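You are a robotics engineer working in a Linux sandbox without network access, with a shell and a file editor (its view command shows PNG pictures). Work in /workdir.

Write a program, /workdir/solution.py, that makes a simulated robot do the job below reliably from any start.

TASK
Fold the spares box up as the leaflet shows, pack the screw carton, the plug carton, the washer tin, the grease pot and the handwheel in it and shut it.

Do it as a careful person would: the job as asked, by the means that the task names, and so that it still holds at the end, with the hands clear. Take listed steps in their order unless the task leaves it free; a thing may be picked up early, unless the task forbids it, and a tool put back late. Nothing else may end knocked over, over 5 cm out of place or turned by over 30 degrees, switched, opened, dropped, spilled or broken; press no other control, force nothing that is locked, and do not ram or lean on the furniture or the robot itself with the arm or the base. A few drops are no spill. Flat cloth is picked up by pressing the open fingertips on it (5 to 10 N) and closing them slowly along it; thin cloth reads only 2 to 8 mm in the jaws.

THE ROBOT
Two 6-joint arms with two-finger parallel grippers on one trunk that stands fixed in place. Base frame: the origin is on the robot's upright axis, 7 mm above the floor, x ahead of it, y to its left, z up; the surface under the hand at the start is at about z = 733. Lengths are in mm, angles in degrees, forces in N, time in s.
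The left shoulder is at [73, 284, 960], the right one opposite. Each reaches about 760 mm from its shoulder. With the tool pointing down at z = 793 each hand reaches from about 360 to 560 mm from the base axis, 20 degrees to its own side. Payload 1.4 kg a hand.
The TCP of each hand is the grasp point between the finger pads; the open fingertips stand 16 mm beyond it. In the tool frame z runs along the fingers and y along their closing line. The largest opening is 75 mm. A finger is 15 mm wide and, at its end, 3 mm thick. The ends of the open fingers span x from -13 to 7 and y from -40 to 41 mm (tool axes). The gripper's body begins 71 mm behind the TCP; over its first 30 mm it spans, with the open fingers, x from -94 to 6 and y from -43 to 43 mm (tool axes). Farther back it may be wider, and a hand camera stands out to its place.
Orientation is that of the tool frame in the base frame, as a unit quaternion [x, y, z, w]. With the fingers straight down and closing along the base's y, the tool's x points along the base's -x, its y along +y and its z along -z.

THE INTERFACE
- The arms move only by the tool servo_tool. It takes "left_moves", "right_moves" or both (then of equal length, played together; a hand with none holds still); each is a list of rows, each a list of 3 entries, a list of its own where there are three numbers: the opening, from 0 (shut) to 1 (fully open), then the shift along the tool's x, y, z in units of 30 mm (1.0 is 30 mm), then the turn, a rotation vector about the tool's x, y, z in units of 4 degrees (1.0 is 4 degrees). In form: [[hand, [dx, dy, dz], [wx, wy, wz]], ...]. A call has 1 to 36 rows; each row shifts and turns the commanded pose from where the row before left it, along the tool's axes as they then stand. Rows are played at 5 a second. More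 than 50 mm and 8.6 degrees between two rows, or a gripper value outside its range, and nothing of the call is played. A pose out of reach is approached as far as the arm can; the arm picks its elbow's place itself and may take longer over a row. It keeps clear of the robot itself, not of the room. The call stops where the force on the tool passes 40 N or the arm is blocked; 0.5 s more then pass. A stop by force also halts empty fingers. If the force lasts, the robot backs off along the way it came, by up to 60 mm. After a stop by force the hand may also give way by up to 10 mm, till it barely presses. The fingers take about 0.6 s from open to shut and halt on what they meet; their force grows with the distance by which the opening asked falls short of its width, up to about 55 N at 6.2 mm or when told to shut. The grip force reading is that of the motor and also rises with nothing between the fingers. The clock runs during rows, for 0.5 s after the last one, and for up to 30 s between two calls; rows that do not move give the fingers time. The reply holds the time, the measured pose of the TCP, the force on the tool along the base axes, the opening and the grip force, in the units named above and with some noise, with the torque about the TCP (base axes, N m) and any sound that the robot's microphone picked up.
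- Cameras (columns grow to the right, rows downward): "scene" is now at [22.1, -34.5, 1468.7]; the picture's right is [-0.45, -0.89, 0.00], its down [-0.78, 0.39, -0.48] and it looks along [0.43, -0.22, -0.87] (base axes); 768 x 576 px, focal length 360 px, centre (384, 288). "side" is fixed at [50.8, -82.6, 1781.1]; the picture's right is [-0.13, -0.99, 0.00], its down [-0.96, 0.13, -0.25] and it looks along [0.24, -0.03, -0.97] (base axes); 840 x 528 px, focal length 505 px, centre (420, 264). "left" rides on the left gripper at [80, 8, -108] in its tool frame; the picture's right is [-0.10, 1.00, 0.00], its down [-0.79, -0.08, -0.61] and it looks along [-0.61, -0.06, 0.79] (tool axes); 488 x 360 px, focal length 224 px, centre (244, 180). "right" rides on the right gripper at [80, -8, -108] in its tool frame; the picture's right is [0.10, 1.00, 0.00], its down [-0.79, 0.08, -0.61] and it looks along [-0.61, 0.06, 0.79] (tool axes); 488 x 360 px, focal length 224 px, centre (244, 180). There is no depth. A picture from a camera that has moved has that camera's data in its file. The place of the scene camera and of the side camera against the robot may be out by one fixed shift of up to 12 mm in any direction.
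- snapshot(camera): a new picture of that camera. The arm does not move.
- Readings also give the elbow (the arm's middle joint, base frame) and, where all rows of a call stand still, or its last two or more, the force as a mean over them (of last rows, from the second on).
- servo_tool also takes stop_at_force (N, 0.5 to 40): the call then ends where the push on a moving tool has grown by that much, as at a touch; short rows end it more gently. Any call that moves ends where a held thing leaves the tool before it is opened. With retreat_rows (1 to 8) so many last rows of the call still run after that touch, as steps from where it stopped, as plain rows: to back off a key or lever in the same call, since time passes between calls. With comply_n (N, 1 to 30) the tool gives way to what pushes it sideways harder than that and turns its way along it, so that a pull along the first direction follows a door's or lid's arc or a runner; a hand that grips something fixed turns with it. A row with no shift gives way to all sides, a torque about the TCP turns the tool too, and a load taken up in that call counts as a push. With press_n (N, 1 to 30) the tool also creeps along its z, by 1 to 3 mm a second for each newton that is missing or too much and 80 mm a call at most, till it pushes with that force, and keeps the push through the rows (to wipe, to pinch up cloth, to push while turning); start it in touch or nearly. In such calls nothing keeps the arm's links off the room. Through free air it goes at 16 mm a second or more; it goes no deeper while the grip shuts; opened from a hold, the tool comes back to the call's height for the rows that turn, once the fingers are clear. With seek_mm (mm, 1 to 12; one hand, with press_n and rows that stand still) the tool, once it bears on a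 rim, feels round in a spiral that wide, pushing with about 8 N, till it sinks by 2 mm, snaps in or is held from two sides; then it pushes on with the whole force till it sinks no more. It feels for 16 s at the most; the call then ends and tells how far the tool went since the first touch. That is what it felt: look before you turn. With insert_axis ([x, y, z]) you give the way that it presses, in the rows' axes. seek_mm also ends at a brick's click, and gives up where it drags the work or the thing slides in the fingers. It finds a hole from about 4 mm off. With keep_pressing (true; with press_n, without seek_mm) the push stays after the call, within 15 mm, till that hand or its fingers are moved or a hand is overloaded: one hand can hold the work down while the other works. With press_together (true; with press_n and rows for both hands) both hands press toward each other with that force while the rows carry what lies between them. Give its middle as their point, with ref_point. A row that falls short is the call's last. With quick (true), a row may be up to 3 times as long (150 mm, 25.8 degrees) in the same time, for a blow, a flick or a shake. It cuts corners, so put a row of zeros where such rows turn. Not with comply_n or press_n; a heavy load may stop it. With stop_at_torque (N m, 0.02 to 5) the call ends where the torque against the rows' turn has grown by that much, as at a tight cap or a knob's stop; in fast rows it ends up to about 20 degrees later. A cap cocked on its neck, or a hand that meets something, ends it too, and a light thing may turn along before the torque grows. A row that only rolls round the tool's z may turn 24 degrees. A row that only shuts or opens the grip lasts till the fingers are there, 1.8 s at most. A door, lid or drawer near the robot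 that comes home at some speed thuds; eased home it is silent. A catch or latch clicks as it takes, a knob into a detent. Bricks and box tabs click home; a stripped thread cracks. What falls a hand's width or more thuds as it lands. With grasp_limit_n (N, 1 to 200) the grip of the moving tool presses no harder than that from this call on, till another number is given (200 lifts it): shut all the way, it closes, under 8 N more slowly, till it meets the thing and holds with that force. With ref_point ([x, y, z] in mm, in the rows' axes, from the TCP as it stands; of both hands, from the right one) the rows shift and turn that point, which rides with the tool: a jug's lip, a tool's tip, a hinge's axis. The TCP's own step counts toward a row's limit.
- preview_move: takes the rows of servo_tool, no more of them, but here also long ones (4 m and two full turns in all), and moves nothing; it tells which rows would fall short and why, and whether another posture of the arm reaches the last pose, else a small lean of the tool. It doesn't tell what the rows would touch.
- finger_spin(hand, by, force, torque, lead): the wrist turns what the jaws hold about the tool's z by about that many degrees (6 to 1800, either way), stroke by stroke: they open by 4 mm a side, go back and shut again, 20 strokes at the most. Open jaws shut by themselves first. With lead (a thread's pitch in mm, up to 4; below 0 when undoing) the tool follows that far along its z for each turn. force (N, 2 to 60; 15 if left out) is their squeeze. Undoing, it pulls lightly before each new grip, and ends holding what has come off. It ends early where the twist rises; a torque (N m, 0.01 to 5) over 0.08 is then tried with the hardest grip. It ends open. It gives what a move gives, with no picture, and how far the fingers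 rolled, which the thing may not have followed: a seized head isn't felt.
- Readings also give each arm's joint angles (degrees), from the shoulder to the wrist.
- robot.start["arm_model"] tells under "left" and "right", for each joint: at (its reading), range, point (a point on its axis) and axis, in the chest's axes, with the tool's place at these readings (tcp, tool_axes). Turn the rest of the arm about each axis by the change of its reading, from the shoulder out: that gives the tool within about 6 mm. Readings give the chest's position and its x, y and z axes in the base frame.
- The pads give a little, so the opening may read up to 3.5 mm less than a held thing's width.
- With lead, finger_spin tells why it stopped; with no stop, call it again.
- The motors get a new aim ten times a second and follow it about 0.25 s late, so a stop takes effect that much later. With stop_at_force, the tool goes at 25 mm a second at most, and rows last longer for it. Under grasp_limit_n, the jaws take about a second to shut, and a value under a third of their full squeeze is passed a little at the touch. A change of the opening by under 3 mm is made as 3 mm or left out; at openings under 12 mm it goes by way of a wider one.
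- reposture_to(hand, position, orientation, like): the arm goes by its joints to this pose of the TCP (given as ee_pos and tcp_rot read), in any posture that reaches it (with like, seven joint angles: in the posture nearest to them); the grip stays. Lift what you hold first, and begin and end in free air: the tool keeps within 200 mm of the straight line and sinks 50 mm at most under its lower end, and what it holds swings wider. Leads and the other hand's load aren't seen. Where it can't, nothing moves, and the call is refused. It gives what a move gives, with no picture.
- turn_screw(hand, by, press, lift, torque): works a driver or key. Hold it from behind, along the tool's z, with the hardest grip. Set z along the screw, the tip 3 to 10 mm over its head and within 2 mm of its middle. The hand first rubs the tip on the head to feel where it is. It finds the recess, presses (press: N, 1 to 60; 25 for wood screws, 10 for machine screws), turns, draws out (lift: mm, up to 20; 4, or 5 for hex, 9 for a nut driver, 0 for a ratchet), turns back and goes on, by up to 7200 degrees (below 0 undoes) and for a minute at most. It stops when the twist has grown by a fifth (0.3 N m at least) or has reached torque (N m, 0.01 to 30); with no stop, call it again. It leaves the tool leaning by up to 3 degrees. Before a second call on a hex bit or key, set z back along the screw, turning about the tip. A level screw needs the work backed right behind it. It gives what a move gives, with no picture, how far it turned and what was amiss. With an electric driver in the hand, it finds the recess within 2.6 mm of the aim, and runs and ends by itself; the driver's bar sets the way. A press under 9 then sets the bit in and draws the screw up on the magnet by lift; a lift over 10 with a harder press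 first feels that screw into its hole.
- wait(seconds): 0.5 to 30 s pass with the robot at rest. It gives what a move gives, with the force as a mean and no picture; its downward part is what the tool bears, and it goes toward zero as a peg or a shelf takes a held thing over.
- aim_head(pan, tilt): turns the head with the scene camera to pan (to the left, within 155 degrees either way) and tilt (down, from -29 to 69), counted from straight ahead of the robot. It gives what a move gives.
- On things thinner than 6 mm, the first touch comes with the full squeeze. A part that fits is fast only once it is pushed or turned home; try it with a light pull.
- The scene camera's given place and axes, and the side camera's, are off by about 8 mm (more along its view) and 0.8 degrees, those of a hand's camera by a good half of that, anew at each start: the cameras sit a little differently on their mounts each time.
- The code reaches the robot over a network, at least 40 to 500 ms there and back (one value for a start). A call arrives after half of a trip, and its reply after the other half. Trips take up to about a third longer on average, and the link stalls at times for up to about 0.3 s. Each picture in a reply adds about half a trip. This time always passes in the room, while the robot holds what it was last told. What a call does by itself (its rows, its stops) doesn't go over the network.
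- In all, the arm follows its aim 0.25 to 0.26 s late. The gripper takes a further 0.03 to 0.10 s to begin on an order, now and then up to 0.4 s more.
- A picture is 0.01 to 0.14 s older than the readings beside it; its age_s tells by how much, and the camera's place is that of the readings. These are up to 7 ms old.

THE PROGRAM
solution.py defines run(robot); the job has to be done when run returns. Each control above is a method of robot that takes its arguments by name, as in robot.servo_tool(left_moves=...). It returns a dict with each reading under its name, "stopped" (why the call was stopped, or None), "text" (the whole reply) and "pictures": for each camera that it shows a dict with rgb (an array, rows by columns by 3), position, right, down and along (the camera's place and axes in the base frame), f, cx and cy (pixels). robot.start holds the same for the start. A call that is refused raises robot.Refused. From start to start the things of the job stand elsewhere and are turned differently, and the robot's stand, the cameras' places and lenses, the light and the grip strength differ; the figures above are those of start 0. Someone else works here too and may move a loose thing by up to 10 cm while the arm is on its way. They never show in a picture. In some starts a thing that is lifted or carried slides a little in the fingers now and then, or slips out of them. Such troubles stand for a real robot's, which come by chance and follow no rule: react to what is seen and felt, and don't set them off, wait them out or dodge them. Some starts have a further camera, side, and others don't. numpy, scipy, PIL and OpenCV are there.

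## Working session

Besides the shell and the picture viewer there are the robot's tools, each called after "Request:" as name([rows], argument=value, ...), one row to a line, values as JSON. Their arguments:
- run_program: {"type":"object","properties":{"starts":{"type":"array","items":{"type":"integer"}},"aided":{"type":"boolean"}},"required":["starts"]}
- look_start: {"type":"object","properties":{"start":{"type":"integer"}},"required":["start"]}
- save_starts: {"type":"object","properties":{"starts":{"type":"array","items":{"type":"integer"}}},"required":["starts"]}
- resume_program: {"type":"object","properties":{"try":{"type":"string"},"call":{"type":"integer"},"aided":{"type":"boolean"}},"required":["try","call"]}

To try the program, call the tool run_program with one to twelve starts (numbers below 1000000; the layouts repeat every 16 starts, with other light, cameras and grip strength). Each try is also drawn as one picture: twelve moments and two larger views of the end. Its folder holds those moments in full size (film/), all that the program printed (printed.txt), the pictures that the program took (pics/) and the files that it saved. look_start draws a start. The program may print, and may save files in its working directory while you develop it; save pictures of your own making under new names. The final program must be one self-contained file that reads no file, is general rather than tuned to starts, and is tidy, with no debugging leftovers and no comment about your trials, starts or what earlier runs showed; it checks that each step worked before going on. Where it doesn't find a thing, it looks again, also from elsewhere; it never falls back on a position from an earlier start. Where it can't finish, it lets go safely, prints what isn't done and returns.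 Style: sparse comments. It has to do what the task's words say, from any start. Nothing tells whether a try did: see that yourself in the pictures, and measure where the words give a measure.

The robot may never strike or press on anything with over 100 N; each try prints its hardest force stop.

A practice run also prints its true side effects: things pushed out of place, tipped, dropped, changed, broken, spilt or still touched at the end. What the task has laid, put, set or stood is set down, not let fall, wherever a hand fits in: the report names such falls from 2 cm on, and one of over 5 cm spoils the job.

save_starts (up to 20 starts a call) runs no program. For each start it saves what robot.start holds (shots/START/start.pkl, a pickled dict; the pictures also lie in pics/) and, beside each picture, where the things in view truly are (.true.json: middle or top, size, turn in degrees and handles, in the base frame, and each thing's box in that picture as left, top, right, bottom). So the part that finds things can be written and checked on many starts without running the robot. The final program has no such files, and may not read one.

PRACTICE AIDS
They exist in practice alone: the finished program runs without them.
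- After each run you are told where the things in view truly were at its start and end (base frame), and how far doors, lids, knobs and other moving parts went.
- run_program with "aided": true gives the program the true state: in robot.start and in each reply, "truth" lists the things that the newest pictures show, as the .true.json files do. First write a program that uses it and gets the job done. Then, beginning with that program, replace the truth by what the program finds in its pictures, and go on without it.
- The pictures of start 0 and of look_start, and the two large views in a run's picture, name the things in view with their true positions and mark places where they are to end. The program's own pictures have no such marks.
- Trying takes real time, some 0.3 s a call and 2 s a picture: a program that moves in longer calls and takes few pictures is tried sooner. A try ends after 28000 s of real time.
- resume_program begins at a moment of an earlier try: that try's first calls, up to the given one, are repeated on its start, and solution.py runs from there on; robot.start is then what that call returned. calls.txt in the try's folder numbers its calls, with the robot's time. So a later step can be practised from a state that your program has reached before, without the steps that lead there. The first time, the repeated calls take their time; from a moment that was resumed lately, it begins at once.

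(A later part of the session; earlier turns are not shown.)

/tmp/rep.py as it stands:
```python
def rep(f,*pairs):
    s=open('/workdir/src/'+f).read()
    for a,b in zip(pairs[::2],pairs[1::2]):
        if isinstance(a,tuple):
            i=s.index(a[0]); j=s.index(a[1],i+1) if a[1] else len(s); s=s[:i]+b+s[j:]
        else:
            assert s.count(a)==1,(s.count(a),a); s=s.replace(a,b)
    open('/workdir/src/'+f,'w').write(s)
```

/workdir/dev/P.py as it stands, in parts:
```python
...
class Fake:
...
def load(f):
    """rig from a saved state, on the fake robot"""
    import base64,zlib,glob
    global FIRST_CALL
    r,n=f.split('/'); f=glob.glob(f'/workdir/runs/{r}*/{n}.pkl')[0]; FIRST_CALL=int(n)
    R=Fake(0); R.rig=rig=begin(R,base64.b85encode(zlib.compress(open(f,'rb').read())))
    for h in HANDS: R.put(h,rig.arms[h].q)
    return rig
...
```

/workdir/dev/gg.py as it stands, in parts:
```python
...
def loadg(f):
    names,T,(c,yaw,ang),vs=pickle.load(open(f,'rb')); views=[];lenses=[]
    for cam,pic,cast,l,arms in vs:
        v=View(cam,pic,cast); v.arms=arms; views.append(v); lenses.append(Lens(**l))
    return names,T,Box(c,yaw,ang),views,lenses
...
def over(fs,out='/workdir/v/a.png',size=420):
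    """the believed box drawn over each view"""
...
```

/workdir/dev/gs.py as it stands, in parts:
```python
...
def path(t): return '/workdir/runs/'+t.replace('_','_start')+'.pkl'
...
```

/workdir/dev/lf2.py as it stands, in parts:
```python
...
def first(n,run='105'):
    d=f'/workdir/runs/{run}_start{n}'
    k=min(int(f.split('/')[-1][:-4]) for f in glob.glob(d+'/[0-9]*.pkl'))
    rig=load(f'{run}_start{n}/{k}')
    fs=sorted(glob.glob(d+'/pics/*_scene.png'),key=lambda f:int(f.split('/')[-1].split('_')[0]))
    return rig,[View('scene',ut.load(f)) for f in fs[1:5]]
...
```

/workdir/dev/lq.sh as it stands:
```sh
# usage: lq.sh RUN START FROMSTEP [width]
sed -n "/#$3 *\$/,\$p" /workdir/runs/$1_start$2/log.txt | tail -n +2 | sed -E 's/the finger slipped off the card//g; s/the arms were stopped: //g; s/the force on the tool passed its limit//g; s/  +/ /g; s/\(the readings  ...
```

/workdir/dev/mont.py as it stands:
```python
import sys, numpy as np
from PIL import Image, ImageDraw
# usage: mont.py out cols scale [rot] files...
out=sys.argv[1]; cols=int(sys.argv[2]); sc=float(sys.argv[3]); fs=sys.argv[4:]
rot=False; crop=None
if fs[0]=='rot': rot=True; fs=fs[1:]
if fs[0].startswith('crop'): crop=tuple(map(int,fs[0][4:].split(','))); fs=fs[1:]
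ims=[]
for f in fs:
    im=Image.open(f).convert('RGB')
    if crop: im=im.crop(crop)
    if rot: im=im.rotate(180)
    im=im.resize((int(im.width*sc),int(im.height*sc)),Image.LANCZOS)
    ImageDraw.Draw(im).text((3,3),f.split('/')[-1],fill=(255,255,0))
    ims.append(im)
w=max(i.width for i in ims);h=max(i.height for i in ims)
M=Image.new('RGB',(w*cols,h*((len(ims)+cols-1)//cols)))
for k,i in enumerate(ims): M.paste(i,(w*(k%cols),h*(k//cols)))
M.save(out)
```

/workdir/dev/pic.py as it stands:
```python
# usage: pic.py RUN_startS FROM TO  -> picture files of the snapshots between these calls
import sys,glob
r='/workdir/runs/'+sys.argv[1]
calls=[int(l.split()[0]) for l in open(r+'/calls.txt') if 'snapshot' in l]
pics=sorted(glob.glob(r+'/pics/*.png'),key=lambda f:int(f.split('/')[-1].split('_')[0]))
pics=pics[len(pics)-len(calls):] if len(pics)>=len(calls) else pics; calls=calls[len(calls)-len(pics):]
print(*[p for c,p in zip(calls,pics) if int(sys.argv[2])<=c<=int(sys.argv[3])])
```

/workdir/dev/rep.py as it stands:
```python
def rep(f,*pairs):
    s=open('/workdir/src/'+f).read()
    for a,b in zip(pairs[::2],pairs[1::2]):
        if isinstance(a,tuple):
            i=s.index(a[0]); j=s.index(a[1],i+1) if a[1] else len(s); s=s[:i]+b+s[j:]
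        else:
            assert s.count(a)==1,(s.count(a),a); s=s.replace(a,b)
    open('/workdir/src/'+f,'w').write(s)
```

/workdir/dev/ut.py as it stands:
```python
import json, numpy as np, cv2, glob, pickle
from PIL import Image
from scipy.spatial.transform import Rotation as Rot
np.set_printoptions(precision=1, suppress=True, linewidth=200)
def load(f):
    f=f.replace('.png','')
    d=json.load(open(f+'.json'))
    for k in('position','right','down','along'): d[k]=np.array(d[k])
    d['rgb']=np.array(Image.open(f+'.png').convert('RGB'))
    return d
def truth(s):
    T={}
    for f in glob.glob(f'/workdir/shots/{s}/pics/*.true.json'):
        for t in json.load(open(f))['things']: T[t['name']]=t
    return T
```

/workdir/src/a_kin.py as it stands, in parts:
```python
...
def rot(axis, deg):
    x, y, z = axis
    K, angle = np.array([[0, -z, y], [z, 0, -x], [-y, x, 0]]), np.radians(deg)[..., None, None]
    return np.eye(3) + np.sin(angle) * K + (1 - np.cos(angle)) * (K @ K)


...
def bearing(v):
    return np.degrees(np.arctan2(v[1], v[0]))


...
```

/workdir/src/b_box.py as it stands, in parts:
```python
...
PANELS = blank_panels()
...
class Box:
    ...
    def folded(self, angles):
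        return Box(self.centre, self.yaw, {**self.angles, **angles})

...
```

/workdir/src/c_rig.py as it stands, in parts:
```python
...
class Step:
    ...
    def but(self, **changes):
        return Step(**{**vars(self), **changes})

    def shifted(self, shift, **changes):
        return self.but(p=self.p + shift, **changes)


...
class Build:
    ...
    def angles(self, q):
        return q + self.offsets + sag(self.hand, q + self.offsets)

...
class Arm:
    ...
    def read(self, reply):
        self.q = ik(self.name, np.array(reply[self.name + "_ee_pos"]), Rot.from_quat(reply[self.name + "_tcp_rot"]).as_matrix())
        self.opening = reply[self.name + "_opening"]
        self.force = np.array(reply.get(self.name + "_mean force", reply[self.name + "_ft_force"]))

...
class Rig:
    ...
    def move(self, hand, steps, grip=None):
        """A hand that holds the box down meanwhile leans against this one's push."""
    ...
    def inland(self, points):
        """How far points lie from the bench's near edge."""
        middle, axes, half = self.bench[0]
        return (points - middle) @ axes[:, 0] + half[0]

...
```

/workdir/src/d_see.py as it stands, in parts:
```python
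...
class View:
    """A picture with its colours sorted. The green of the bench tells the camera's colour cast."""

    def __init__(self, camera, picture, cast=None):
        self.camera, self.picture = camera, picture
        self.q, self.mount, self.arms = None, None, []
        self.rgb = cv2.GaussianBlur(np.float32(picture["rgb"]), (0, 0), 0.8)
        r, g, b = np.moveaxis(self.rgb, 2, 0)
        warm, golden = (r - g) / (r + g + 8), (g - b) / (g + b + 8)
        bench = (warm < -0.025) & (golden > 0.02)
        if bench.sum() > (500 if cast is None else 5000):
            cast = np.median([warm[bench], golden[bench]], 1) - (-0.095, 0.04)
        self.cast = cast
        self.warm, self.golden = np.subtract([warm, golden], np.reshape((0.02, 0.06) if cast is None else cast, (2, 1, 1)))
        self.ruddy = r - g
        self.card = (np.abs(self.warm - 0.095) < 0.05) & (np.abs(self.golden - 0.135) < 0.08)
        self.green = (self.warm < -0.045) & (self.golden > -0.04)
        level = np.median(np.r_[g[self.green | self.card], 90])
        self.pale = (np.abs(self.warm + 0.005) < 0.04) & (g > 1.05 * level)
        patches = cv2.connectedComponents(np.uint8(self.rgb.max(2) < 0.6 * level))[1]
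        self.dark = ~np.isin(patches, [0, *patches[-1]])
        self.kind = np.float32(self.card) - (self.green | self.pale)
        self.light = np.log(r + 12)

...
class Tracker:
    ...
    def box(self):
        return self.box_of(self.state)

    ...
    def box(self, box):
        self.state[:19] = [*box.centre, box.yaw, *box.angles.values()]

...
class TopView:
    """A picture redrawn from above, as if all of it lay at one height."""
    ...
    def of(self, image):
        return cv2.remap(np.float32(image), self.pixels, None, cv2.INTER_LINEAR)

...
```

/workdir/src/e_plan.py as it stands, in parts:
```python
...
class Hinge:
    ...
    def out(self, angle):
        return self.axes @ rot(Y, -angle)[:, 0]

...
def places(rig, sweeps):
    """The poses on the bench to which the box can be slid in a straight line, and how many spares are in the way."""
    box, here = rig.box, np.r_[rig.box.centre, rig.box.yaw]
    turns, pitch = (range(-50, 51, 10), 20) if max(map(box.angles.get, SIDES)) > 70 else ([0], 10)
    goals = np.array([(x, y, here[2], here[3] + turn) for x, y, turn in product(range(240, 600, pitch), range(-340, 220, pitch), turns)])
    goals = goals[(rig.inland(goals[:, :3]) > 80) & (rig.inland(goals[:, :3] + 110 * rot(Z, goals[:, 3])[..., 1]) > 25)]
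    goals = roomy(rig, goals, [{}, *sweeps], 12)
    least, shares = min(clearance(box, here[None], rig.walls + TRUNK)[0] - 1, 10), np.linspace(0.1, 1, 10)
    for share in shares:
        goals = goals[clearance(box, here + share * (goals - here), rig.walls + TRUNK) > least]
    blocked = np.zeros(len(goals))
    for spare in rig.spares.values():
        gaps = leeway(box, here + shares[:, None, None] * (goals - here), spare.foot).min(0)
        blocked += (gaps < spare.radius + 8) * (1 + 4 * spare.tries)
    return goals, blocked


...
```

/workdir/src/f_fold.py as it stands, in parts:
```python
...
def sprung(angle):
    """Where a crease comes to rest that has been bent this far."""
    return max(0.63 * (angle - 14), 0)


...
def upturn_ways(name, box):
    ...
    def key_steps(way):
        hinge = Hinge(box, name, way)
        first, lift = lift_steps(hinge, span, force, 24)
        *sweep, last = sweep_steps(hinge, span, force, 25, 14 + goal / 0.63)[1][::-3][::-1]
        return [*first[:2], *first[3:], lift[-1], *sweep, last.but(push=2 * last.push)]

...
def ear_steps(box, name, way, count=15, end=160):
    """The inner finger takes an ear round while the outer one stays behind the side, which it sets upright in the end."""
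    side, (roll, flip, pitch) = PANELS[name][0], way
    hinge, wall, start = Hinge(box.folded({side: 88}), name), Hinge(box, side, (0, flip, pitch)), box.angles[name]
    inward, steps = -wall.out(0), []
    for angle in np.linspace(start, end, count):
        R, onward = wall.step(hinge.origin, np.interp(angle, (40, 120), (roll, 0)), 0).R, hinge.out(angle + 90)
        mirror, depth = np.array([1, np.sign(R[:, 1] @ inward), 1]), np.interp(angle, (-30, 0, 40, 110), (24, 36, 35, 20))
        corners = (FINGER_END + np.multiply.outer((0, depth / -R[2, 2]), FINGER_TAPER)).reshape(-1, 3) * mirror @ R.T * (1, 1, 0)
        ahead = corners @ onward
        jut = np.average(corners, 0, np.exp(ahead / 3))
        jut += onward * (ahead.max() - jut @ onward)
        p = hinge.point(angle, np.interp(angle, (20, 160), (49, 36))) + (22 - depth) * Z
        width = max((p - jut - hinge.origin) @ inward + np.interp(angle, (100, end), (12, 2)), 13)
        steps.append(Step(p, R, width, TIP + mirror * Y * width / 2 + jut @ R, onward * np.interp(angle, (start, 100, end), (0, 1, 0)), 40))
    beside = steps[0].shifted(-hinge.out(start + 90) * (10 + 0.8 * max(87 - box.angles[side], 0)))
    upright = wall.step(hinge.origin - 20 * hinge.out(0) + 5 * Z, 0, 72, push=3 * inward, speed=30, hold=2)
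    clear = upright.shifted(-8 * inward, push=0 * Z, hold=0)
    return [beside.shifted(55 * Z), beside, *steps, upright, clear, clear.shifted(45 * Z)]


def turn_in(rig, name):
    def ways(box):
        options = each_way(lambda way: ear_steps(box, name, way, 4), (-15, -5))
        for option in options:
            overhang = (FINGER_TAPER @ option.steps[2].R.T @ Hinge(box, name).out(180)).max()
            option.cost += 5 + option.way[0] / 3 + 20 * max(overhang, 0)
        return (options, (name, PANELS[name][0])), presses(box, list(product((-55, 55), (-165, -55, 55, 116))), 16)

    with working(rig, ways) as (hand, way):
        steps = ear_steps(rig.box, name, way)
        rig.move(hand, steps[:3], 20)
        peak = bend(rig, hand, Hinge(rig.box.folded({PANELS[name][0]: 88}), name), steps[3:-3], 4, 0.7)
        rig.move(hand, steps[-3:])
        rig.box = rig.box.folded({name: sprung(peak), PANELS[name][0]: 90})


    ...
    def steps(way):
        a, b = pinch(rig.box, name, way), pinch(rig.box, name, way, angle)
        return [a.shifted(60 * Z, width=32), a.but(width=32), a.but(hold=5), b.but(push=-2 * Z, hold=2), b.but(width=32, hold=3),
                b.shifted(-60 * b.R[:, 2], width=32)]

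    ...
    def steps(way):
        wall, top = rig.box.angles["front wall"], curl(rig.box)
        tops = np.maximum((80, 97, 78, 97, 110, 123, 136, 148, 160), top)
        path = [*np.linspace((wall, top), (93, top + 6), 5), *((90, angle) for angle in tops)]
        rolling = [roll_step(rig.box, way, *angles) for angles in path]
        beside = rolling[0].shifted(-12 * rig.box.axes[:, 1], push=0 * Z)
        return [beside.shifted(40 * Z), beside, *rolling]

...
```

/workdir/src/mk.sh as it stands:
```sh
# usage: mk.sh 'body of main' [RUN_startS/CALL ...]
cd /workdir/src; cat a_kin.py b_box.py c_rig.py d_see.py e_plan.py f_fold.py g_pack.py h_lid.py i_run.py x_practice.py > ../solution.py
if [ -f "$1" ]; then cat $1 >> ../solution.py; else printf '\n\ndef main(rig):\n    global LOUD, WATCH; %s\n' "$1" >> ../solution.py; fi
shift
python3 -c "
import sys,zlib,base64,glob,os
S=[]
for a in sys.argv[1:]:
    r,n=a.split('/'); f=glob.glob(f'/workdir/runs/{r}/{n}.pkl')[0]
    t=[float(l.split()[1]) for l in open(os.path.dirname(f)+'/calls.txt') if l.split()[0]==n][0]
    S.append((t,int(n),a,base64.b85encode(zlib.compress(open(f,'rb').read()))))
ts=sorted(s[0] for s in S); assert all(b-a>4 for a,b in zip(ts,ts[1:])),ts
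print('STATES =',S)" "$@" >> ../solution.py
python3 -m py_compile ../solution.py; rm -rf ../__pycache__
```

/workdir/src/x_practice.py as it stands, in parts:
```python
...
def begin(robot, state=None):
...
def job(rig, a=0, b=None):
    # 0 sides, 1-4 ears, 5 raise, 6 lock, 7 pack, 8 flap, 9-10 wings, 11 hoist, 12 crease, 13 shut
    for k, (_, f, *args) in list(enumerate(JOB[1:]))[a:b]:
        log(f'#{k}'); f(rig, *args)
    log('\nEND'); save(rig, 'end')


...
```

```bash
cd /workdir/dev; cat P.py; sed -n 1,40p gg.py; ls ../runs/133_start3/g*.pkl | head -20 | xargs -n1 basename | tr '\n' ' '
```

```text
import sys,pickle,time,os
sys.dont_write_bytecode=True
for _f in ('a_kin','b_box','c_rig','d_see','e_plan','f_fold','g_pack','h_lid','i_run','x_practice'): exec(compile(open(f'/workdir/src/{_f}.py').read(),f'/workdir/src/{_f}.py','exec'))
from ut import truth
class Fake:
    class Refused(Exception): pass
    def __init__(s,n):
        s.start=pickle.load(open(f'/workdir/shots/{n}/start.pkl','rb')); s.r={k:v for k,v in s.start.items() if k!='arm_model'}; s.r['text']=''; s.rows=0
    def put(s,h,q): p,R=frames(h,q)[2:]; s.r[h+'_ee_pos']=p;s.r[h+'_tcp_rot']=Rot.from_matrix(R).as_quat()
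    def servo_tool(s,**k):
        s.rows+=len(k.get('left_moves') or k['right_moves'])+3
        for h in HANDS: s.put(h,s.rig.arms[h].aim)
        return s.r
    def __getattr__(s,n): return lambda **k:s.r
def scene(n):
    """rig for a layout, in the true frame"""
    R=Fake(n); R.rig=rig=Rig(Spy(R)); T=truth(n); b=T['spares box']; z=b['foot_top_z'][0]; rig.box=Box([*b['centre'][:2],z],b['yaw'])
    v=View('scene',R.start['pictures']['scene']); rig.bench,rig.walls=find_room(v,v.lens(np.zeros(7)),z)
    m,A,h=rig.walls[2]; B=rig.bench[0][1]
    u=(np.array(T['leaflet']['centre'])@B)[1] if 'leaflet' in T else (rig.bench[0][0]@B)[1]-rig.bench[0][2][1]+570
    rig.walls[2]=(m+B[:,1]*(u-m@B[:,1]),A,h)
    for a in rig.arms.values(): a.doubt=0
    for k,s in spares().items():
        if k in T: s.foot,s.yaw=np.r_[T[k]['centre'][:2],z],T[k]['yaw']; rig.spares[k]=s
    rig.B=B; rig.byaw=bearing(B[:,0]); rig.wall=(rig.bench[0][0]@B)[0]+rig.bench[0][2][0]
    return rig
def blind():
    global FLEX,LOUD,save,deliver,log_end
    FLEX=FLEX*0; LOUD=True; save=lambda rig,tag:log(tag); log_end=lambda *a:0
    Eyes.confirm=Eyes.track=Eyes.gauge=Eyes.count_spares=lambda *a,**k:0
    Eyes.inspect=lambda e,s:e.rig.park(*HANDS)
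    def deliver(rig,name,goals):
        sp=rig.spares[name]
        for i in range(5):
            t=transfers(rig,name,goals)
            if t: sp.foot=sp.foot+t[0].steps[2].p-t[0].way.p; sp.yaw=rig.box.yaw+90; log(round(float(t[0].merit))); return
            d=draws(rig,name); log('draw')
            if not d: break
            sp.foot=sp.foot+d[0].steps[2].p-d[0].way.p
        log('CANNOT PACK'); sp.foot=goals[0]
def load(f):
    """rig from a saved state, on the fake robot"""
    import base64,zlib,glob
    global FIRST_CALL
    r,n=f.split('/'); f=glob.glob(f'/workdir/runs/{r}*/{n}.pkl')[0]; FIRST_CALL=int(n)
    R=Fake(0); R.rig=rig=begin(R,base64.b85encode(zlib.compress(open(f,'rb').read())))
    for h in HANDS: R.put(h,rig.arms[h].q)
    return rig
def keep(rig,n,k): pickle.dump((rig.box.centre,rig.box.yaw,rig.box.angles,{a:(s.foot,s.yaw) for a,s in rig.spares.items()},rig.packed),open(f'/workdir/dev/st/{n}_{k}.pkl','wb'))
def at(n,k):
    rig=scene(n); c,y,a,S,rig.packed=pickle.load(open(f'/workdir/dev/st/{n}_{k}.pkl','rb')); rig.box=Box(c,y,a)
    rig.spares={name:s for name,s in rig.spares.items() if name in S}
    for name,s in rig.spares.items(): s.foot,s.yaw=S[name]
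    rig.park(*HANDS); return rig
def plot(rigs,out='/workdir/v/a.png',k=0.55):
    ims=[]
    for rig in rigs:
        im=np.full((int(750*k),int(1000*k),3),255,np.uint8); px=lambda p:np.int32(np.c_[(450-p[:,1])*k,(850-p[:,0])*k])
        for m,A,h in rig.bench+rig.walls[2:]+TRUNK: cv2.polylines(im,[px(m+(np.array([(-1,-1,-1),(1,-1,-1),(1,1,-1),(-1,1,-1)])*h)@A.T)],True,(0,128,0))
        for n in PANELS: cv2.polylines(im,[px(rig.box.outline(n))],True,(0,90,160))
        for n,s in rig.spares.items(): cv2.polylines(im,[px(s.foot+s.outline(s.yaw))],True,(200,0,0)); cv2.putText(im,n[0],tuple(map(int,px(s.foot[None])[0]+(-4,4))),0,0.4,(0,0,0))
        ims.append(im)
    ims+=[ims[0]*0]*(-len(ims)%min(3,len(ims))); cv2.imwrite(out,np.vstack([np.hstack(ims[i:i+3]) for i in range(0,len(ims),3)]))
import P,glob,sys
from P import *
def loadg(f):
    names,T,(c,yaw,ang),vs=pickle.load(open(f,'rb')); views=[];lenses=[]
    for cam,pic,cast,l,arms in vs:
        v=View(cam,pic,cast); v.arms=arms; views.append(v); lenses.append(Lens(**l))
    return names,T,Box(c,yaw,ang),views,lenses
def scan(f):
    names,T,box,views,lenses=loadg(f); names=list(shapes(names[-1])[0]); moving=borne_by(names); clears=[v.past_arms(l) for v,l in zip(views,lenses)]
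    @cache
    def score(a):
        s=box.folded(dict(zip(names,a))); return sum(v.likeness(l,c,s,moving) for v,l,c in zip(views,lenses,clears))
    best=[tuple(s[n] for n in names) for s in shapes(names[-1])]
    for step in (2,1,1): best=[near for a in sorted(set(best),key=score)[-5:] for near in product(*((x-step,x,x+step) for x in a))]
    return names,[T.get(n,np.nan) for n in names],max(best,key=score)
def show(fs,out='/workdir/v/a.png',size=330):
    rows=[]
    for f in fs:
        names,T,box,views,lenses=loadg(f); ims=[]; tb=box.folded({n:T[n] for n in PANELS if n in T})
        for v,l in zip(views,lenses):
            px=np.vstack([l.pixels(tb.outline(n)) for n in borne_by(names)]); c=(px.max(0)+px.min(0))/2; k=size/(min(np.ptp(px,axis=0).max(),480)+30)
            M=np.array([[k,0,size/2-k*c[0]],[0,k,size/2-k*c[1]]]); im=cv2.warpAffine(np.uint8(np.clip(v.picture['rgb']*1.5,0,255)),M,(size,size),flags=cv2.INTER_CUBIC)
            for b,col in ((box,(255,0,0)),(tb,(0,255,255))):
                for n in borne_by(names):
                    for p in l.pixels(b.outline(n))*k+M[:,2]: cv2.circle(im,tuple(map(int,p)),2,col,-1)
            ims.append(im)
        rows.append(np.hstack(ims+[0*ims[0]]*(3-len(ims))))
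    cv2.imwrite(out,np.vstack(rows)[...,::-1])
if __name__=='__main__':
    for pat in sys.argv[1:]:
        for f in sorted(glob.glob(f'/workdir/runs/{pat}*/g*.pkl'),key=lambda f:(f.split('/')[-2],int(f.split('/g')[-1][:-4]))):
            n,t,b=scan(f); e=np.abs(np.subtract(t,b)).max()
            print(*((f.split('start')[1][:-4],short(n[-1]),np.round(t),b,';') if e>3.5 else (f'{e:.0f}',)),end=' ')
def over(fs,out='/workdir/v/a.png',size=420):
    """the believed box drawn over each view"""
    rows=[]
    for f in fs:
        names,T,box,views,lenses=loadg(f); ims=[]
        for v,l in zip(views,lenses):
            px=np.vstack([l.pixels(box.outline(n)) for n in PANELS]); px=np.clip(px,0,l.centre*2); c=(px.max(0)+px.min(0))/2; k=size/(min(np.ptp(px,axis=0).max(),480)+80)
g115.pkl g138.pkl g147.pkl g198.pkl g235.pkl g279.pkl g323.pkl g367.pkl g406.pkl g465.pkl g96.pkl 
```

```bash
cd /workdir/dev; python3 - <<'E'
from gg import *
ims=[]
for s in (3,0,1,8,14,7):
    fs=sorted(glob.glob(f'/workdir/runs/133_start{s}/g*.pkl'),key=lambda f:int(f.split('/g')[-1][:-4]))
    f=fs[3]; names,T,box,views,lenses=loadg(f)
    st=sorted(int(os.path.basename(x)[:-4]) for x in glob.glob(f'/workdir/runs/133_start{s}/[0-9]*.pkl'))[0]
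    rig=load(f'133_start{s}/{st}') if s!=1 else None
    if rig is None:
        import base64,zlib; P.FIRST_CALL=0; R=Fake(0); rig=begin(R,base64.b85encode(zlib.compress(open(f'/workdir/runs/133_start1/{st}.pkl','rb').read())))
    m,A,h=rig.bench[0]; v,l=views[0],lenses[0]
    yaw=bearing(A[:,0]); z=box.centre[2]
    plan=TopView(v,l,np.array([400,0,z]),1000,2,yaw); im=np.uint8(np.clip(plan.of(v.picture['rgb'])*1.4,0,255)).copy()
    d=rig.inland(plan.points); im[np.abs(d)<1]=(255,0,0); im[np.abs(d-2*h[0])<1]=(255,0,0)
    print(s,yaw,2*h[0],(m@A)[0]-h[0])
    ims.append(im[::-1,80:400])
cv2.imwrite('/workdir/v/a.png',np.hstack(ims)[...,::-1])
E
```

```text
3 39.5 489.0343443569932 213.11447088625192
0 -1.5000000000000002 489.1874182615636 199.21102439198012
1 40.5 487.15461156485236 174.18397098508305
8 49.5 488.07741966816354 133.2664257437881
14 39.0 488.19437363092095 166.67241678983862
7 47.0 490.0356596487119 184.45599090550837
```

View /workdir/v/a.png

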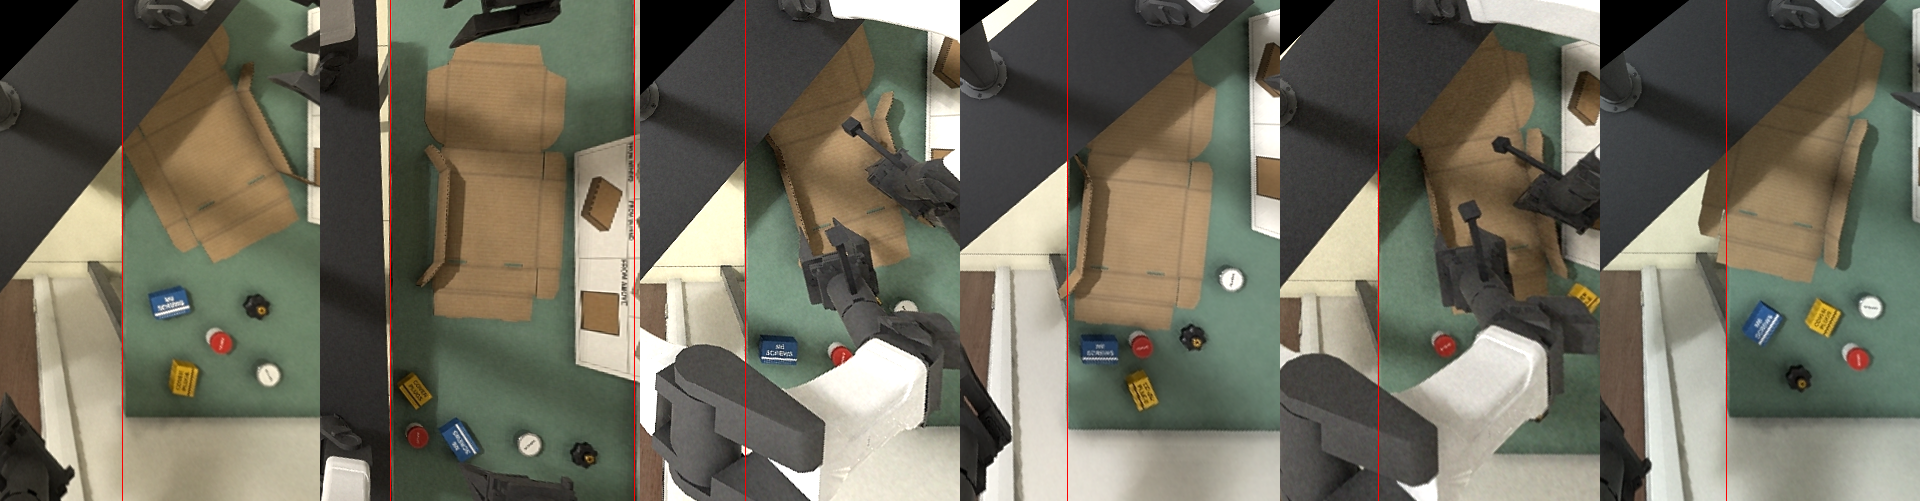

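```bash
cd /workdir/dev; python3 - <<'E'
from rep import rep
rep('f_fold.py','return [*first[:2], *first[3:], lift[-1]','return [first[0], *first[2:], lift[-1]',
'''    return [beside.shifted(55 * Z), beside, *steps, upright, clear, clear.shifted(45 * Z)]''',
'''    return [beside.shifted(55 * Z), beside, *steps, upright, clear, clear.shifted(45 * Z)]''',
'''        rig.move(hand, steps[-3:])
        rig.box = rig.box.folded({name: sprung(peak), PANELS''','''        if "back" in name:
            # Pinched flat, it springs back to square; the back wall would jam under an ear that stands out.
            rig.move(hand, [steps[-4].but(width=0, hold=6)])
        rig.move(hand, steps[-3:])
        rig.box = rig.box.folded({name: sprung(peak), PANELS''')
E
cd ..; sh dev/lq.sh 133 8 0 1500 | cut -c470-; sh dev/lq.sh 133 6 5 1500 | head -2 | cut -c200-; ls runs/133_start8/g*.pkl | xargs -n1 basename | tr '\n' ' '; ls runs/133_start6/g*.pkl | xargs -n1 basename | tr '\n' ' '; ls runs/133_start14/g*.pkl | xargs -n1 basename | tr '\n' ' '
```

```text
1/-35/-35,92/90/91 UNSURE 151 [ 0 0.2 98.2] g -32/-29/-30,-31/-33/-33,92/90/92 UNSURE 152 [ 0 0 97.6] g -32/-30/-31,-31/-34/-33,92/91/92 UNSURE 160 [ 0 0 95.7] <err@255> ERR Failed('the box is not to be seen') ['job:2179', 'fold_sides:1758', 'fold:1747', 'inspect:1139'] 

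0 peak82,-1N g 24/19/19,14/42/41,38/8/9 => [-4 5] -1 fw24/19 wt14/41 iw38/9 bw7/1 ls84/90 lbe62/80 rs71/90 #6 
16.7 17.7 18.8 19.2 20.3 21.3 14.1 14.1 14.6 14.8 18.4 18.6 19.0 19.8 Dr Dl g 52/45/46,34/98/97,74/15/16 => [-2 3] 0 fw52/46 wt34/97 iw74/16 bw7/3 lfe86/90 lbe62/80 rfe86/90 
g180.pkl g201.pkl g222.pkl g235.pkl g245.pkl g255.pkl g1064.pkl g118.pkl g131.pkl g179.pkl g198.pkl g211.pkl g251.pkl g291.pkl g358.pkl g398.pkl g495.pkl g574.pkl g650.pkl g740.pkl g822.pkl g901.pkl g98.pkl g986.pkl g116.pkl g129.pkl g189.pkl g213.pkl g226.pkl g266.pkl g320.pkl g404.pkl g445.pkl g496.pkl g556.pkl g654.pkl g735.pkl g822.pkl g828.pkl g834.pkl g97.pkl 
```

```bash
cd /workdir/dev; python3 - <<'E'
from gg import *
over(['/workdir/runs/133_start8/g255.pkl','/workdir/runs/133_start6/g495.pkl','/workdir/runs/133_start6/g574.pkl'],size=380)
E
```

```text
(no output)
```

View /workdir/v/a.png

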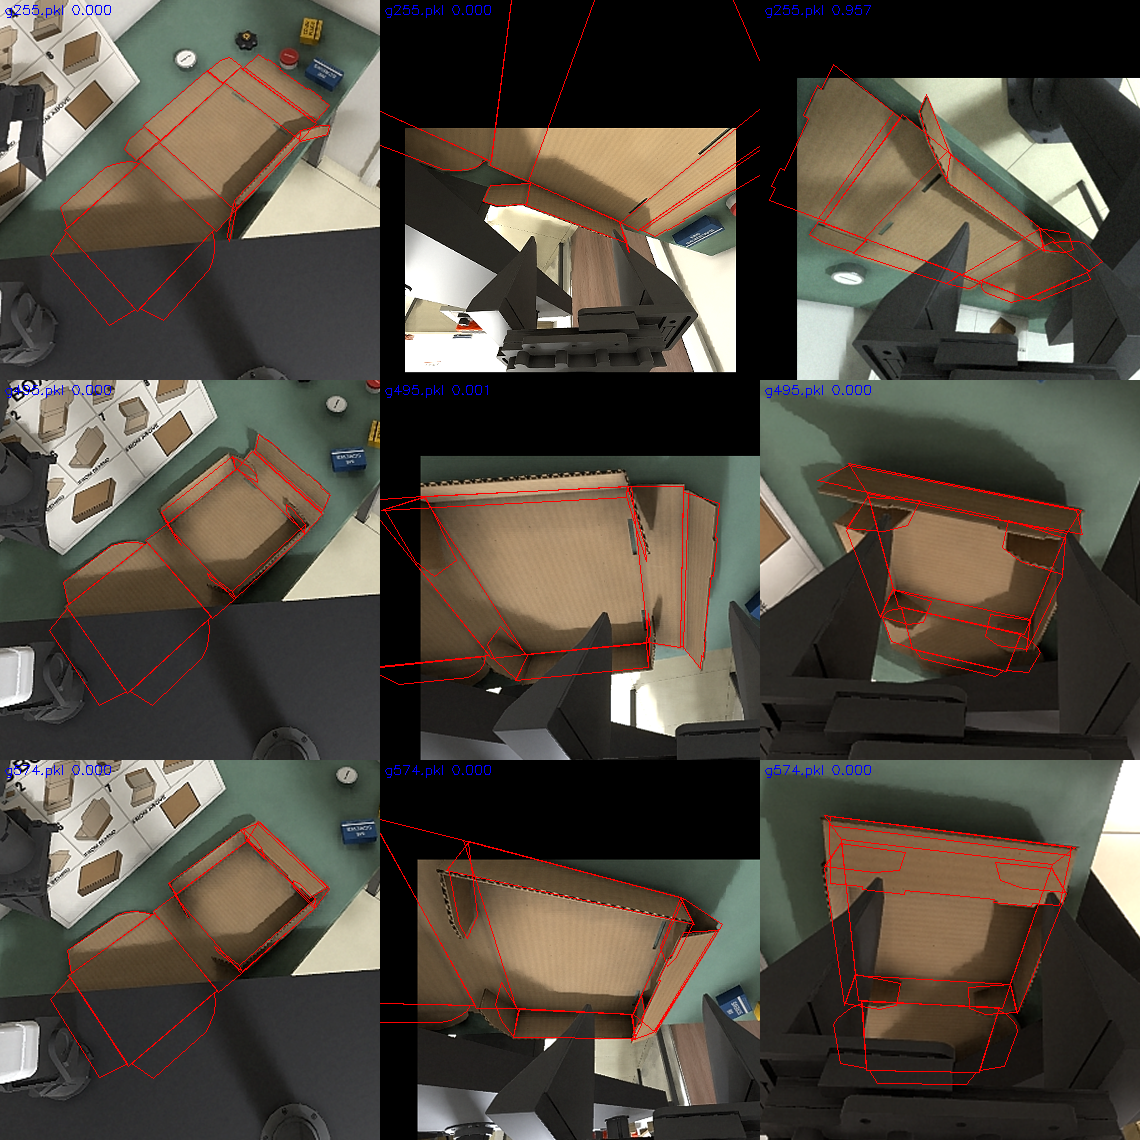

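```bash
cd /workdir; sh dev/lq.sh 133 6 2 420 | head -3; python3 dev/mont.py v/a.png 4 0.5 $(python3 dev/pic.py 133_start6 415 470 | tr ' ' '\n' | grep scene | head -8)
cd dev; python3 - <<'E'
from P import *
import glob
from PIL import Image
for s in (8,6,0,1,4,5):
  for cam in ('scene','left','right'):
    fs=sorted(glob.glob(f'/workdir/runs/133_start{s}/pics/*_{cam}.png'))[:30]; C=[];G=[]
    for f in fs:
        v=View(cam,{'rgb':np.array(Image.open(f).convert('RGB'))})
        if v.cast is not None: C.append(v.cast)
        p=(v.rgb[300:350,150:340] if cam!='scene' else v.rgb[520:570,450:700]).reshape(-1,3); r,g,b=p.T; G.append(np.median([(r-g)/(r+g+1),(g-b)/(g+b+1)],1))
    print(s,cam[0],np.percentile(C,(0,50,100),axis=0).T.round(3).tolist(),'grey',np.percentile(G,(10,50,90),axis=0).T.round(3).tolist())
E
```

```text
<rfe@251> plan-24 l (-5, -1, -10) -55,-165 peak160,1N g 89/89/90,79/79/79 => [-2 2] 0 rfe79/79 #3 
<lbe@291> place -150->-64 480,-20,91 aside washer tin lookr 3 held lift 2.0 slid l 5 5 plan-32 r (-5, 1, 30) 55,116 peak160,1N g 91/89/90,80/80/80 => [-2 4] 0 lbe80/80 #4 
<rbe@358> plan-33 l (-5, -1, -10) -55,116 peak163,-0N g 90/89/90,81/80/80 => [-2 3] 0 rbe81/80 #5 
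8 s [[0.003, 0.005, 0.006], [0.021, 0.022, 0.022]] grey [[0.022, 0.022, 0.023], [0.084, 0.084, 0.085]]
8 l [[0.003, 0.01, 0.026], [0.04, 0.048, 0.06]] grey [[0.008, 0.01, 0.02], [0.026, 0.033, 0.059]]
8 r [[-0.029, -0.017, 0.062], [-0.006, 0.017, 0.024]] grey [[-0.036, -0.032, -0.029], [0.001, 0.014, 0.027]]
6 s [[0.002, 0.003, 0.004], [0.023, 0.024, 0.025]] grey [[0.019, 0.019, 0.02], [0.087, 0.087, 0.088]]
6 l [[-0.005, 0.002, 0.011], [0.01, 0.015, 0.035]] grey [[-0.005, -0.0, 0.007], [-0.013, 0.002, 0.019]]
6 r [[0.023, 0.03, 0.041], [0.031, 0.037, 0.053]] grey [[0.027, 0.038, 0.048], [0.012, 0.045, 0.054]]
0 s [[0.02, 0.021, 0.023], [0.055, 0.057, 0.06]] grey [[0.031, 0.031, 0.032], [0.036, 0.037, 0.038]]
0 l [[0.003, 0.011, 0.028], [0.041, 0.049, 0.079]] grey [[0.002, 0.005, 0.012], [0.023, 0.05, 0.06]]
0 r [[0.018, 0.027, 0.04], [0.057, 0.065, 0.091]] grey [[0.026, 0.034, 0.04], [0.045, 0.072, 0.089]]
1 s [[0.008, 0.009, 0.012], [0.037, 0.038, 0.042]] grey [[0.004, 0.004, 0.005], [-0.0, 0.0, 0.0]]
1 l [[-0.009, -0.003, 0.012], [0.017, 0.023, 0.045]] grey [[-0.007, -0.001, 0.005], [0.009, 0.029, 0.034]]
1 r [[-0.007, 0.001, 0.015], [0.008, 0.021, 0.04]] grey [[-0.005, -0.003, 0.003], [-0.007, 0.003, 0.025]]
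4 s [[-0.003, -0.001, -0.001], [0.039, 0.04, 0.04]] grey [[0.02, 0.02, 0.02], [0.109, 0.109, 0.11]]
4 l [[0.007, 0.014, 0.031], [0.044, 0.056, 0.067]] grey [[0.01, 0.019, 0.022], [0.033, 0.063, 0.07]]
4 r [[0.011, 0.014, 0.034], [0.041, 0.042, 0.06]] grey [[0.014, 0.026, 0.027], [0.022, 0.051, 0.056]]
5 s [[0.019, 0.021, 0.023], [0.05, 0.052, 0.053]] grey [[0.03, 0.03, 0.031], [0.088, 0.088, 0.088]]
5 l [[-0.0, 0.01, 0.019], [0.039, 0.047, 0.061]] grey [[0.001, 0.009, 0.016], [0.021, 0.048, 0.058]]
5 r [[-0.013, -0.006, 0.013], [0.016, 0.021, 0.026]] grey [[-0.016, -0.01, -0.004], [-0.004, 0.011, 0.026]]
```

View /workdir/v/a.png

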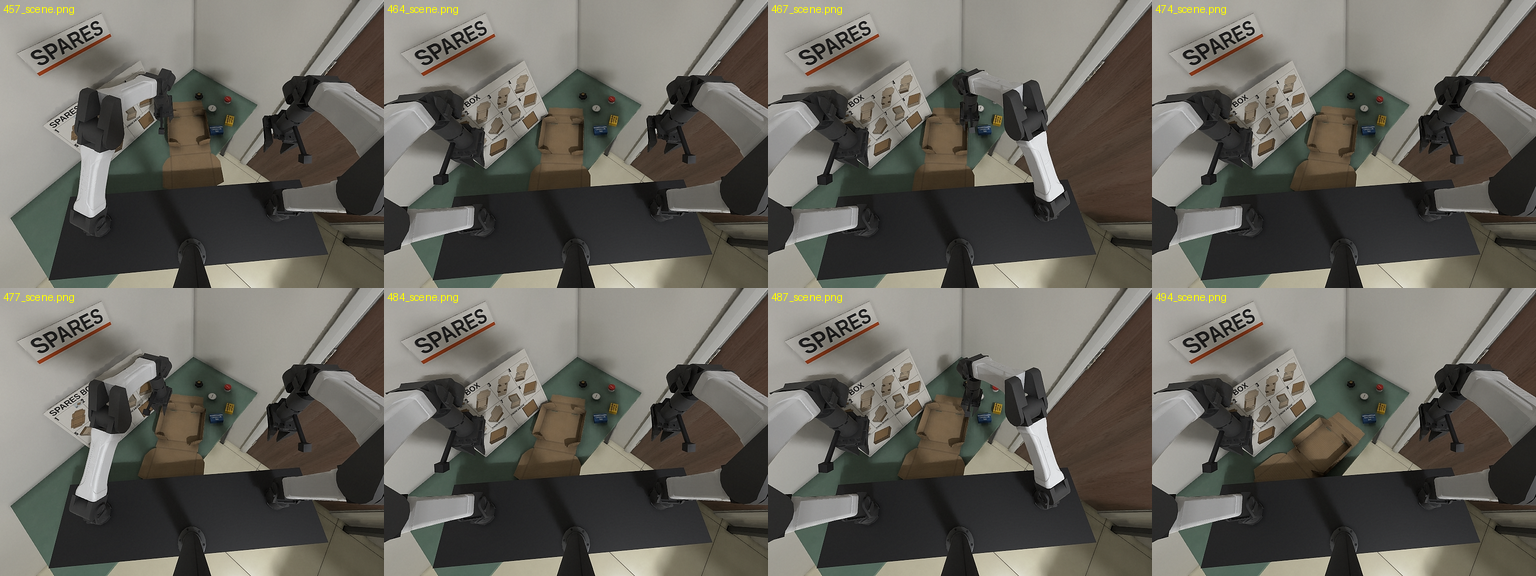

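```bash
cd /workdir/dev; grep -ohE 'slid . [0-9]+ ' ../runs/1[0-3]*/log.txt | awk '{n++; if($3>25)b++} END{print n,b}'; python3 - <<'E'
from rep import rep
rep('f_fold.py','''        if "back" in name:
            # Pinched flat, it springs back to square; the back wall would jam under an ear that stands out.
            rig.move(hand, [steps[-4].but(width=0, hold=6)])
        rig.move(hand, steps[-3:])
        rig.box = rig.box.folded({name: sprung(peak), PANELS''','''        # Pinched almost flat, it springs back to square; a wall would jam under an ear that stands out.
        rig.move(hand, [steps[-4].but(width=EARW, hold=5), *steps[-3:]])
        rig.box = rig.box.folded({name: sprung(peak), PANELS''')
rep('d_see.py','bench = (warm < -0.025) & (golden > 0.02)','bench = (warm < np.median(warm[-40:, 150:340]) - 0.05) & (golden > -0.02)',
'The green of the bench tells the camera\'s colour cast.','The bench, told from the grey of the robot below, gives the camera\'s colour cast.')
rep('e_plan.py','''    blocked = np.zeros(len(goals))
''','''    # A lid that hangs over the bench's edge sags, and catches on it on the way back.
    blocked = 3.0 * (rig.inland(goals[:, :3] + 228 * rot(Z, goals[:, 3])[..., 1]) < 5) * (box.angles["lid"] < 5)
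''','and how many spares are in the way.','and how much is in the way.')
E
cd ../src; cat > ../exp/e5.py <<'E'
def main(rig):
    global EARW, LOUD
    LOUD = True
    for k, EARW in ((1, 9), (2, 7), (3, 5), (4, 0)): job(rig, k, k + 1)
E
grep -oE '<lfe@[0-9]+' ../runs/133_start*/log.txt | tr '\n' ' ' | sed 's/..\/runs\///g; s/\/log.txt:<lfe@/\//g'; sh mk.sh ../exp/e5.py 133_start14/226
```

```text
318 28
133_start0/312 133_start1/258 133_start10/264 133_start11/231 133_start14/226 133_start15/672 133_start4/388 133_start5/263 133_start6/211 133_start7/311 
```

Request:
resume_program(try="133_start14", call=226, aided=true)

```text
start 14: the program ran to its end; ended at 935 s after 233 calls; force stops 0; side effects: none; picture: runs/138_start14/film.png
truly, at the start (base frame, mm): spares box middle [344.0, 95.0, 737.0], turned 30.0 degrees; screw carton middle [582.0, -260.0, 747.0], turned -131.0 degrees; spares box inside top [344.0, 96.0, 739.0], turned 30.0 degrees; plug carton middle [658.0, 85.0, 747.0], turned 91.0 degrees; washer tin middle [559.0, -90.0, 746.0], turned 14.0 degrees; grease pot middle [501.0, -149.0, 748.0], turned -111.0 degrees; handwheel middle [724.0, -137.0, 748.0], turned 79.0 degrees; spares box back wall middle [287.0, 196.0, 737.0], turned to -0.0 degrees (shut 90.0, open 0.0); spares box left side middle [235.0, 32.0, 737.0], turned to 0.0 degrees (shut 90.0, open 0.0); spares box front wall middle [402.0, -6.0, 737.0], turned to -0.0 degrees (shut 90.0, open 0.0); spares box left back ear middle [178.0, 133.0, 737.0], turned to 0.0 degrees (shut 90.0, open 0.0); spares box right side middle [454.0, 157.0, 737.0], turned to 0.0 degrees (shut 90.0, open 0.0); spares box wall top middle [416.0, -31.0, 737.0],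 turned to -0.0 degrees (shut 90.0, open 0.0); spares box left front ear middle [293.0, -70.0, 737.0], turned to -0.0 degrees (shut 90.0, open 0.0); spares box right back ear middle [397.0, 257.0, 737.0], turned to 0.0 degrees (shut 90.0, open 0.0); spares box inner wall middle [429.0, -55.0, 737.0], turned to 0.0 degrees (shut 90.0, open 0.0)
truly, at the end (base frame, mm): spares box middle [343.0, 42.0, 738.0], turned 48.0 degrees; screw carton middle [582.0, -260.0, 747.0], turned -131.0 degrees; spares box inside top [342.0, 44.0, 739.0], turned 48.0 degrees; plug carton middle [658.0, 85.0, 747.0], turned 91.0 degrees; washer tin middle [559.0, -90.0, 746.0], turned 14.0 degrees; grease pot middle [501.0, -149.0, 748.0], turned -111.0 degrees; handwheel middle [724.0, -137.0, 748.0], turned 79.0 degrees; spares box right lid wing middle [248.0, 283.0, 738.0], turned to 0.2 degrees (shut 90.0, open 0.0); spares box right back ear middle [327.0, 158.0, 763.0], turned to 88.9 degrees (shut 90.0, open 0.0); spares box lid middle [173.0, 194.0, 737.0], turned to -0.0 degrees (shut 90.0, open 0.0); leaflet middle [493.0, 331.0, 883.0], turned -51.0 degrees; spares box lid flap middle [94.0, 265.0, 737.0], turned to 0.0 degrees (shut 90.0, open 0.0); spares box back wall middle [256.0, 120.0, 738.0], turned to 0.0 degrees (shut 90.0, open 0.0); spares box right side middle [411.0, 119.0, 762.0], turned to 87.4 degrees (shut 90.0, open 0.0); spares box left back ear middle [228.0, 47.0, 762.0], turned to 89.2 degrees (shut 90.0, open 0.0); spares box left front ear middle [361.0, -70.0, 762.0], turned to 88.6 degrees (shut 90.0, open 0.0)
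truly, parts that move: spares box back wall turns from 90 (shut) to 0 (open) degrees: -0 at the start, -0.2 to 1.2 on the way, 0 at the end; spares box left side turns from 90 (shut) to 0 (open) degrees: 0 at the start, 0 to 160.5 on the way, 90.9 at the end; spares box front wall turns from 90 (shut) to 0 (open) degrees: -0 at the start, -5.6 to 0.1 on the way, 0 at the end; spares box left back ear turns from 90 (shut) to 0 (open) degrees: 0 at the start, -76.4 to 158.6 on the way, 89.2 at the end; spares box right side turns from 90 (shut) to 0 (open) degrees: 0 at the start, 0 to 147.3 on the way, 87.4 at the end; spares box wall top turns from 90 (shut) to 0 (open) degrees: -0 at the start, -0.2 to 2.1 on the way, 0 at the end; spares box left front ear turns from 90 (shut) to 0 (open) degrees: -0 at the start, -76.5 to 158.5 on the way, 88.6 at the end; spares box right back ear turns from 90 (shut) to 0 (open) degrees: 0 at the start, -29.8 to 159.3 on the way, 88.9 at the end
#1 
317s <lfe@226> plan-19 r (-5, 1, -10) 55,55 peak160,1N g 92/92/92,89/90/91  => [-1. -3.] -1 lfe89/91 
END <end@266> #2 
386s <rfe@266> place -150->-29 360,60,39 slid l 5 5 plan-26 l (-5, -1, -20) -55,-165 slip 62 [22.  -1.8  0.4] FAILED the finger slipped off the card g 87/86/87,5/4/4  => [-1. -3.] -1 rfe5/4 
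473s <rfe@314> plan-27 l (-5, -1, -20) -55,-165 peak157,0N g 87/87/87,88/87/87  => [-1. -3.] 0 rfe88/87 
END <end@355> #3 
542s <lbe@355> place -150->-47 420,100,46 slid l 4 4 plan-44 r (-5, 1, 0) 55,116 peak158,0N g 92/91/92,89/99/99  => [-0. -3.] 0 lbe89/99 
END <end@407> #4 
653s <rbe@407> place -150->-36 340,40,47 slid l 3 3 plan-32 l (-5, -1, -30) -55,-55 peak160,-0N g 87/87/87,89/85/85  => [-1. -2.] 0 lbe89/99 rbe89/85 
END <end@459>
```

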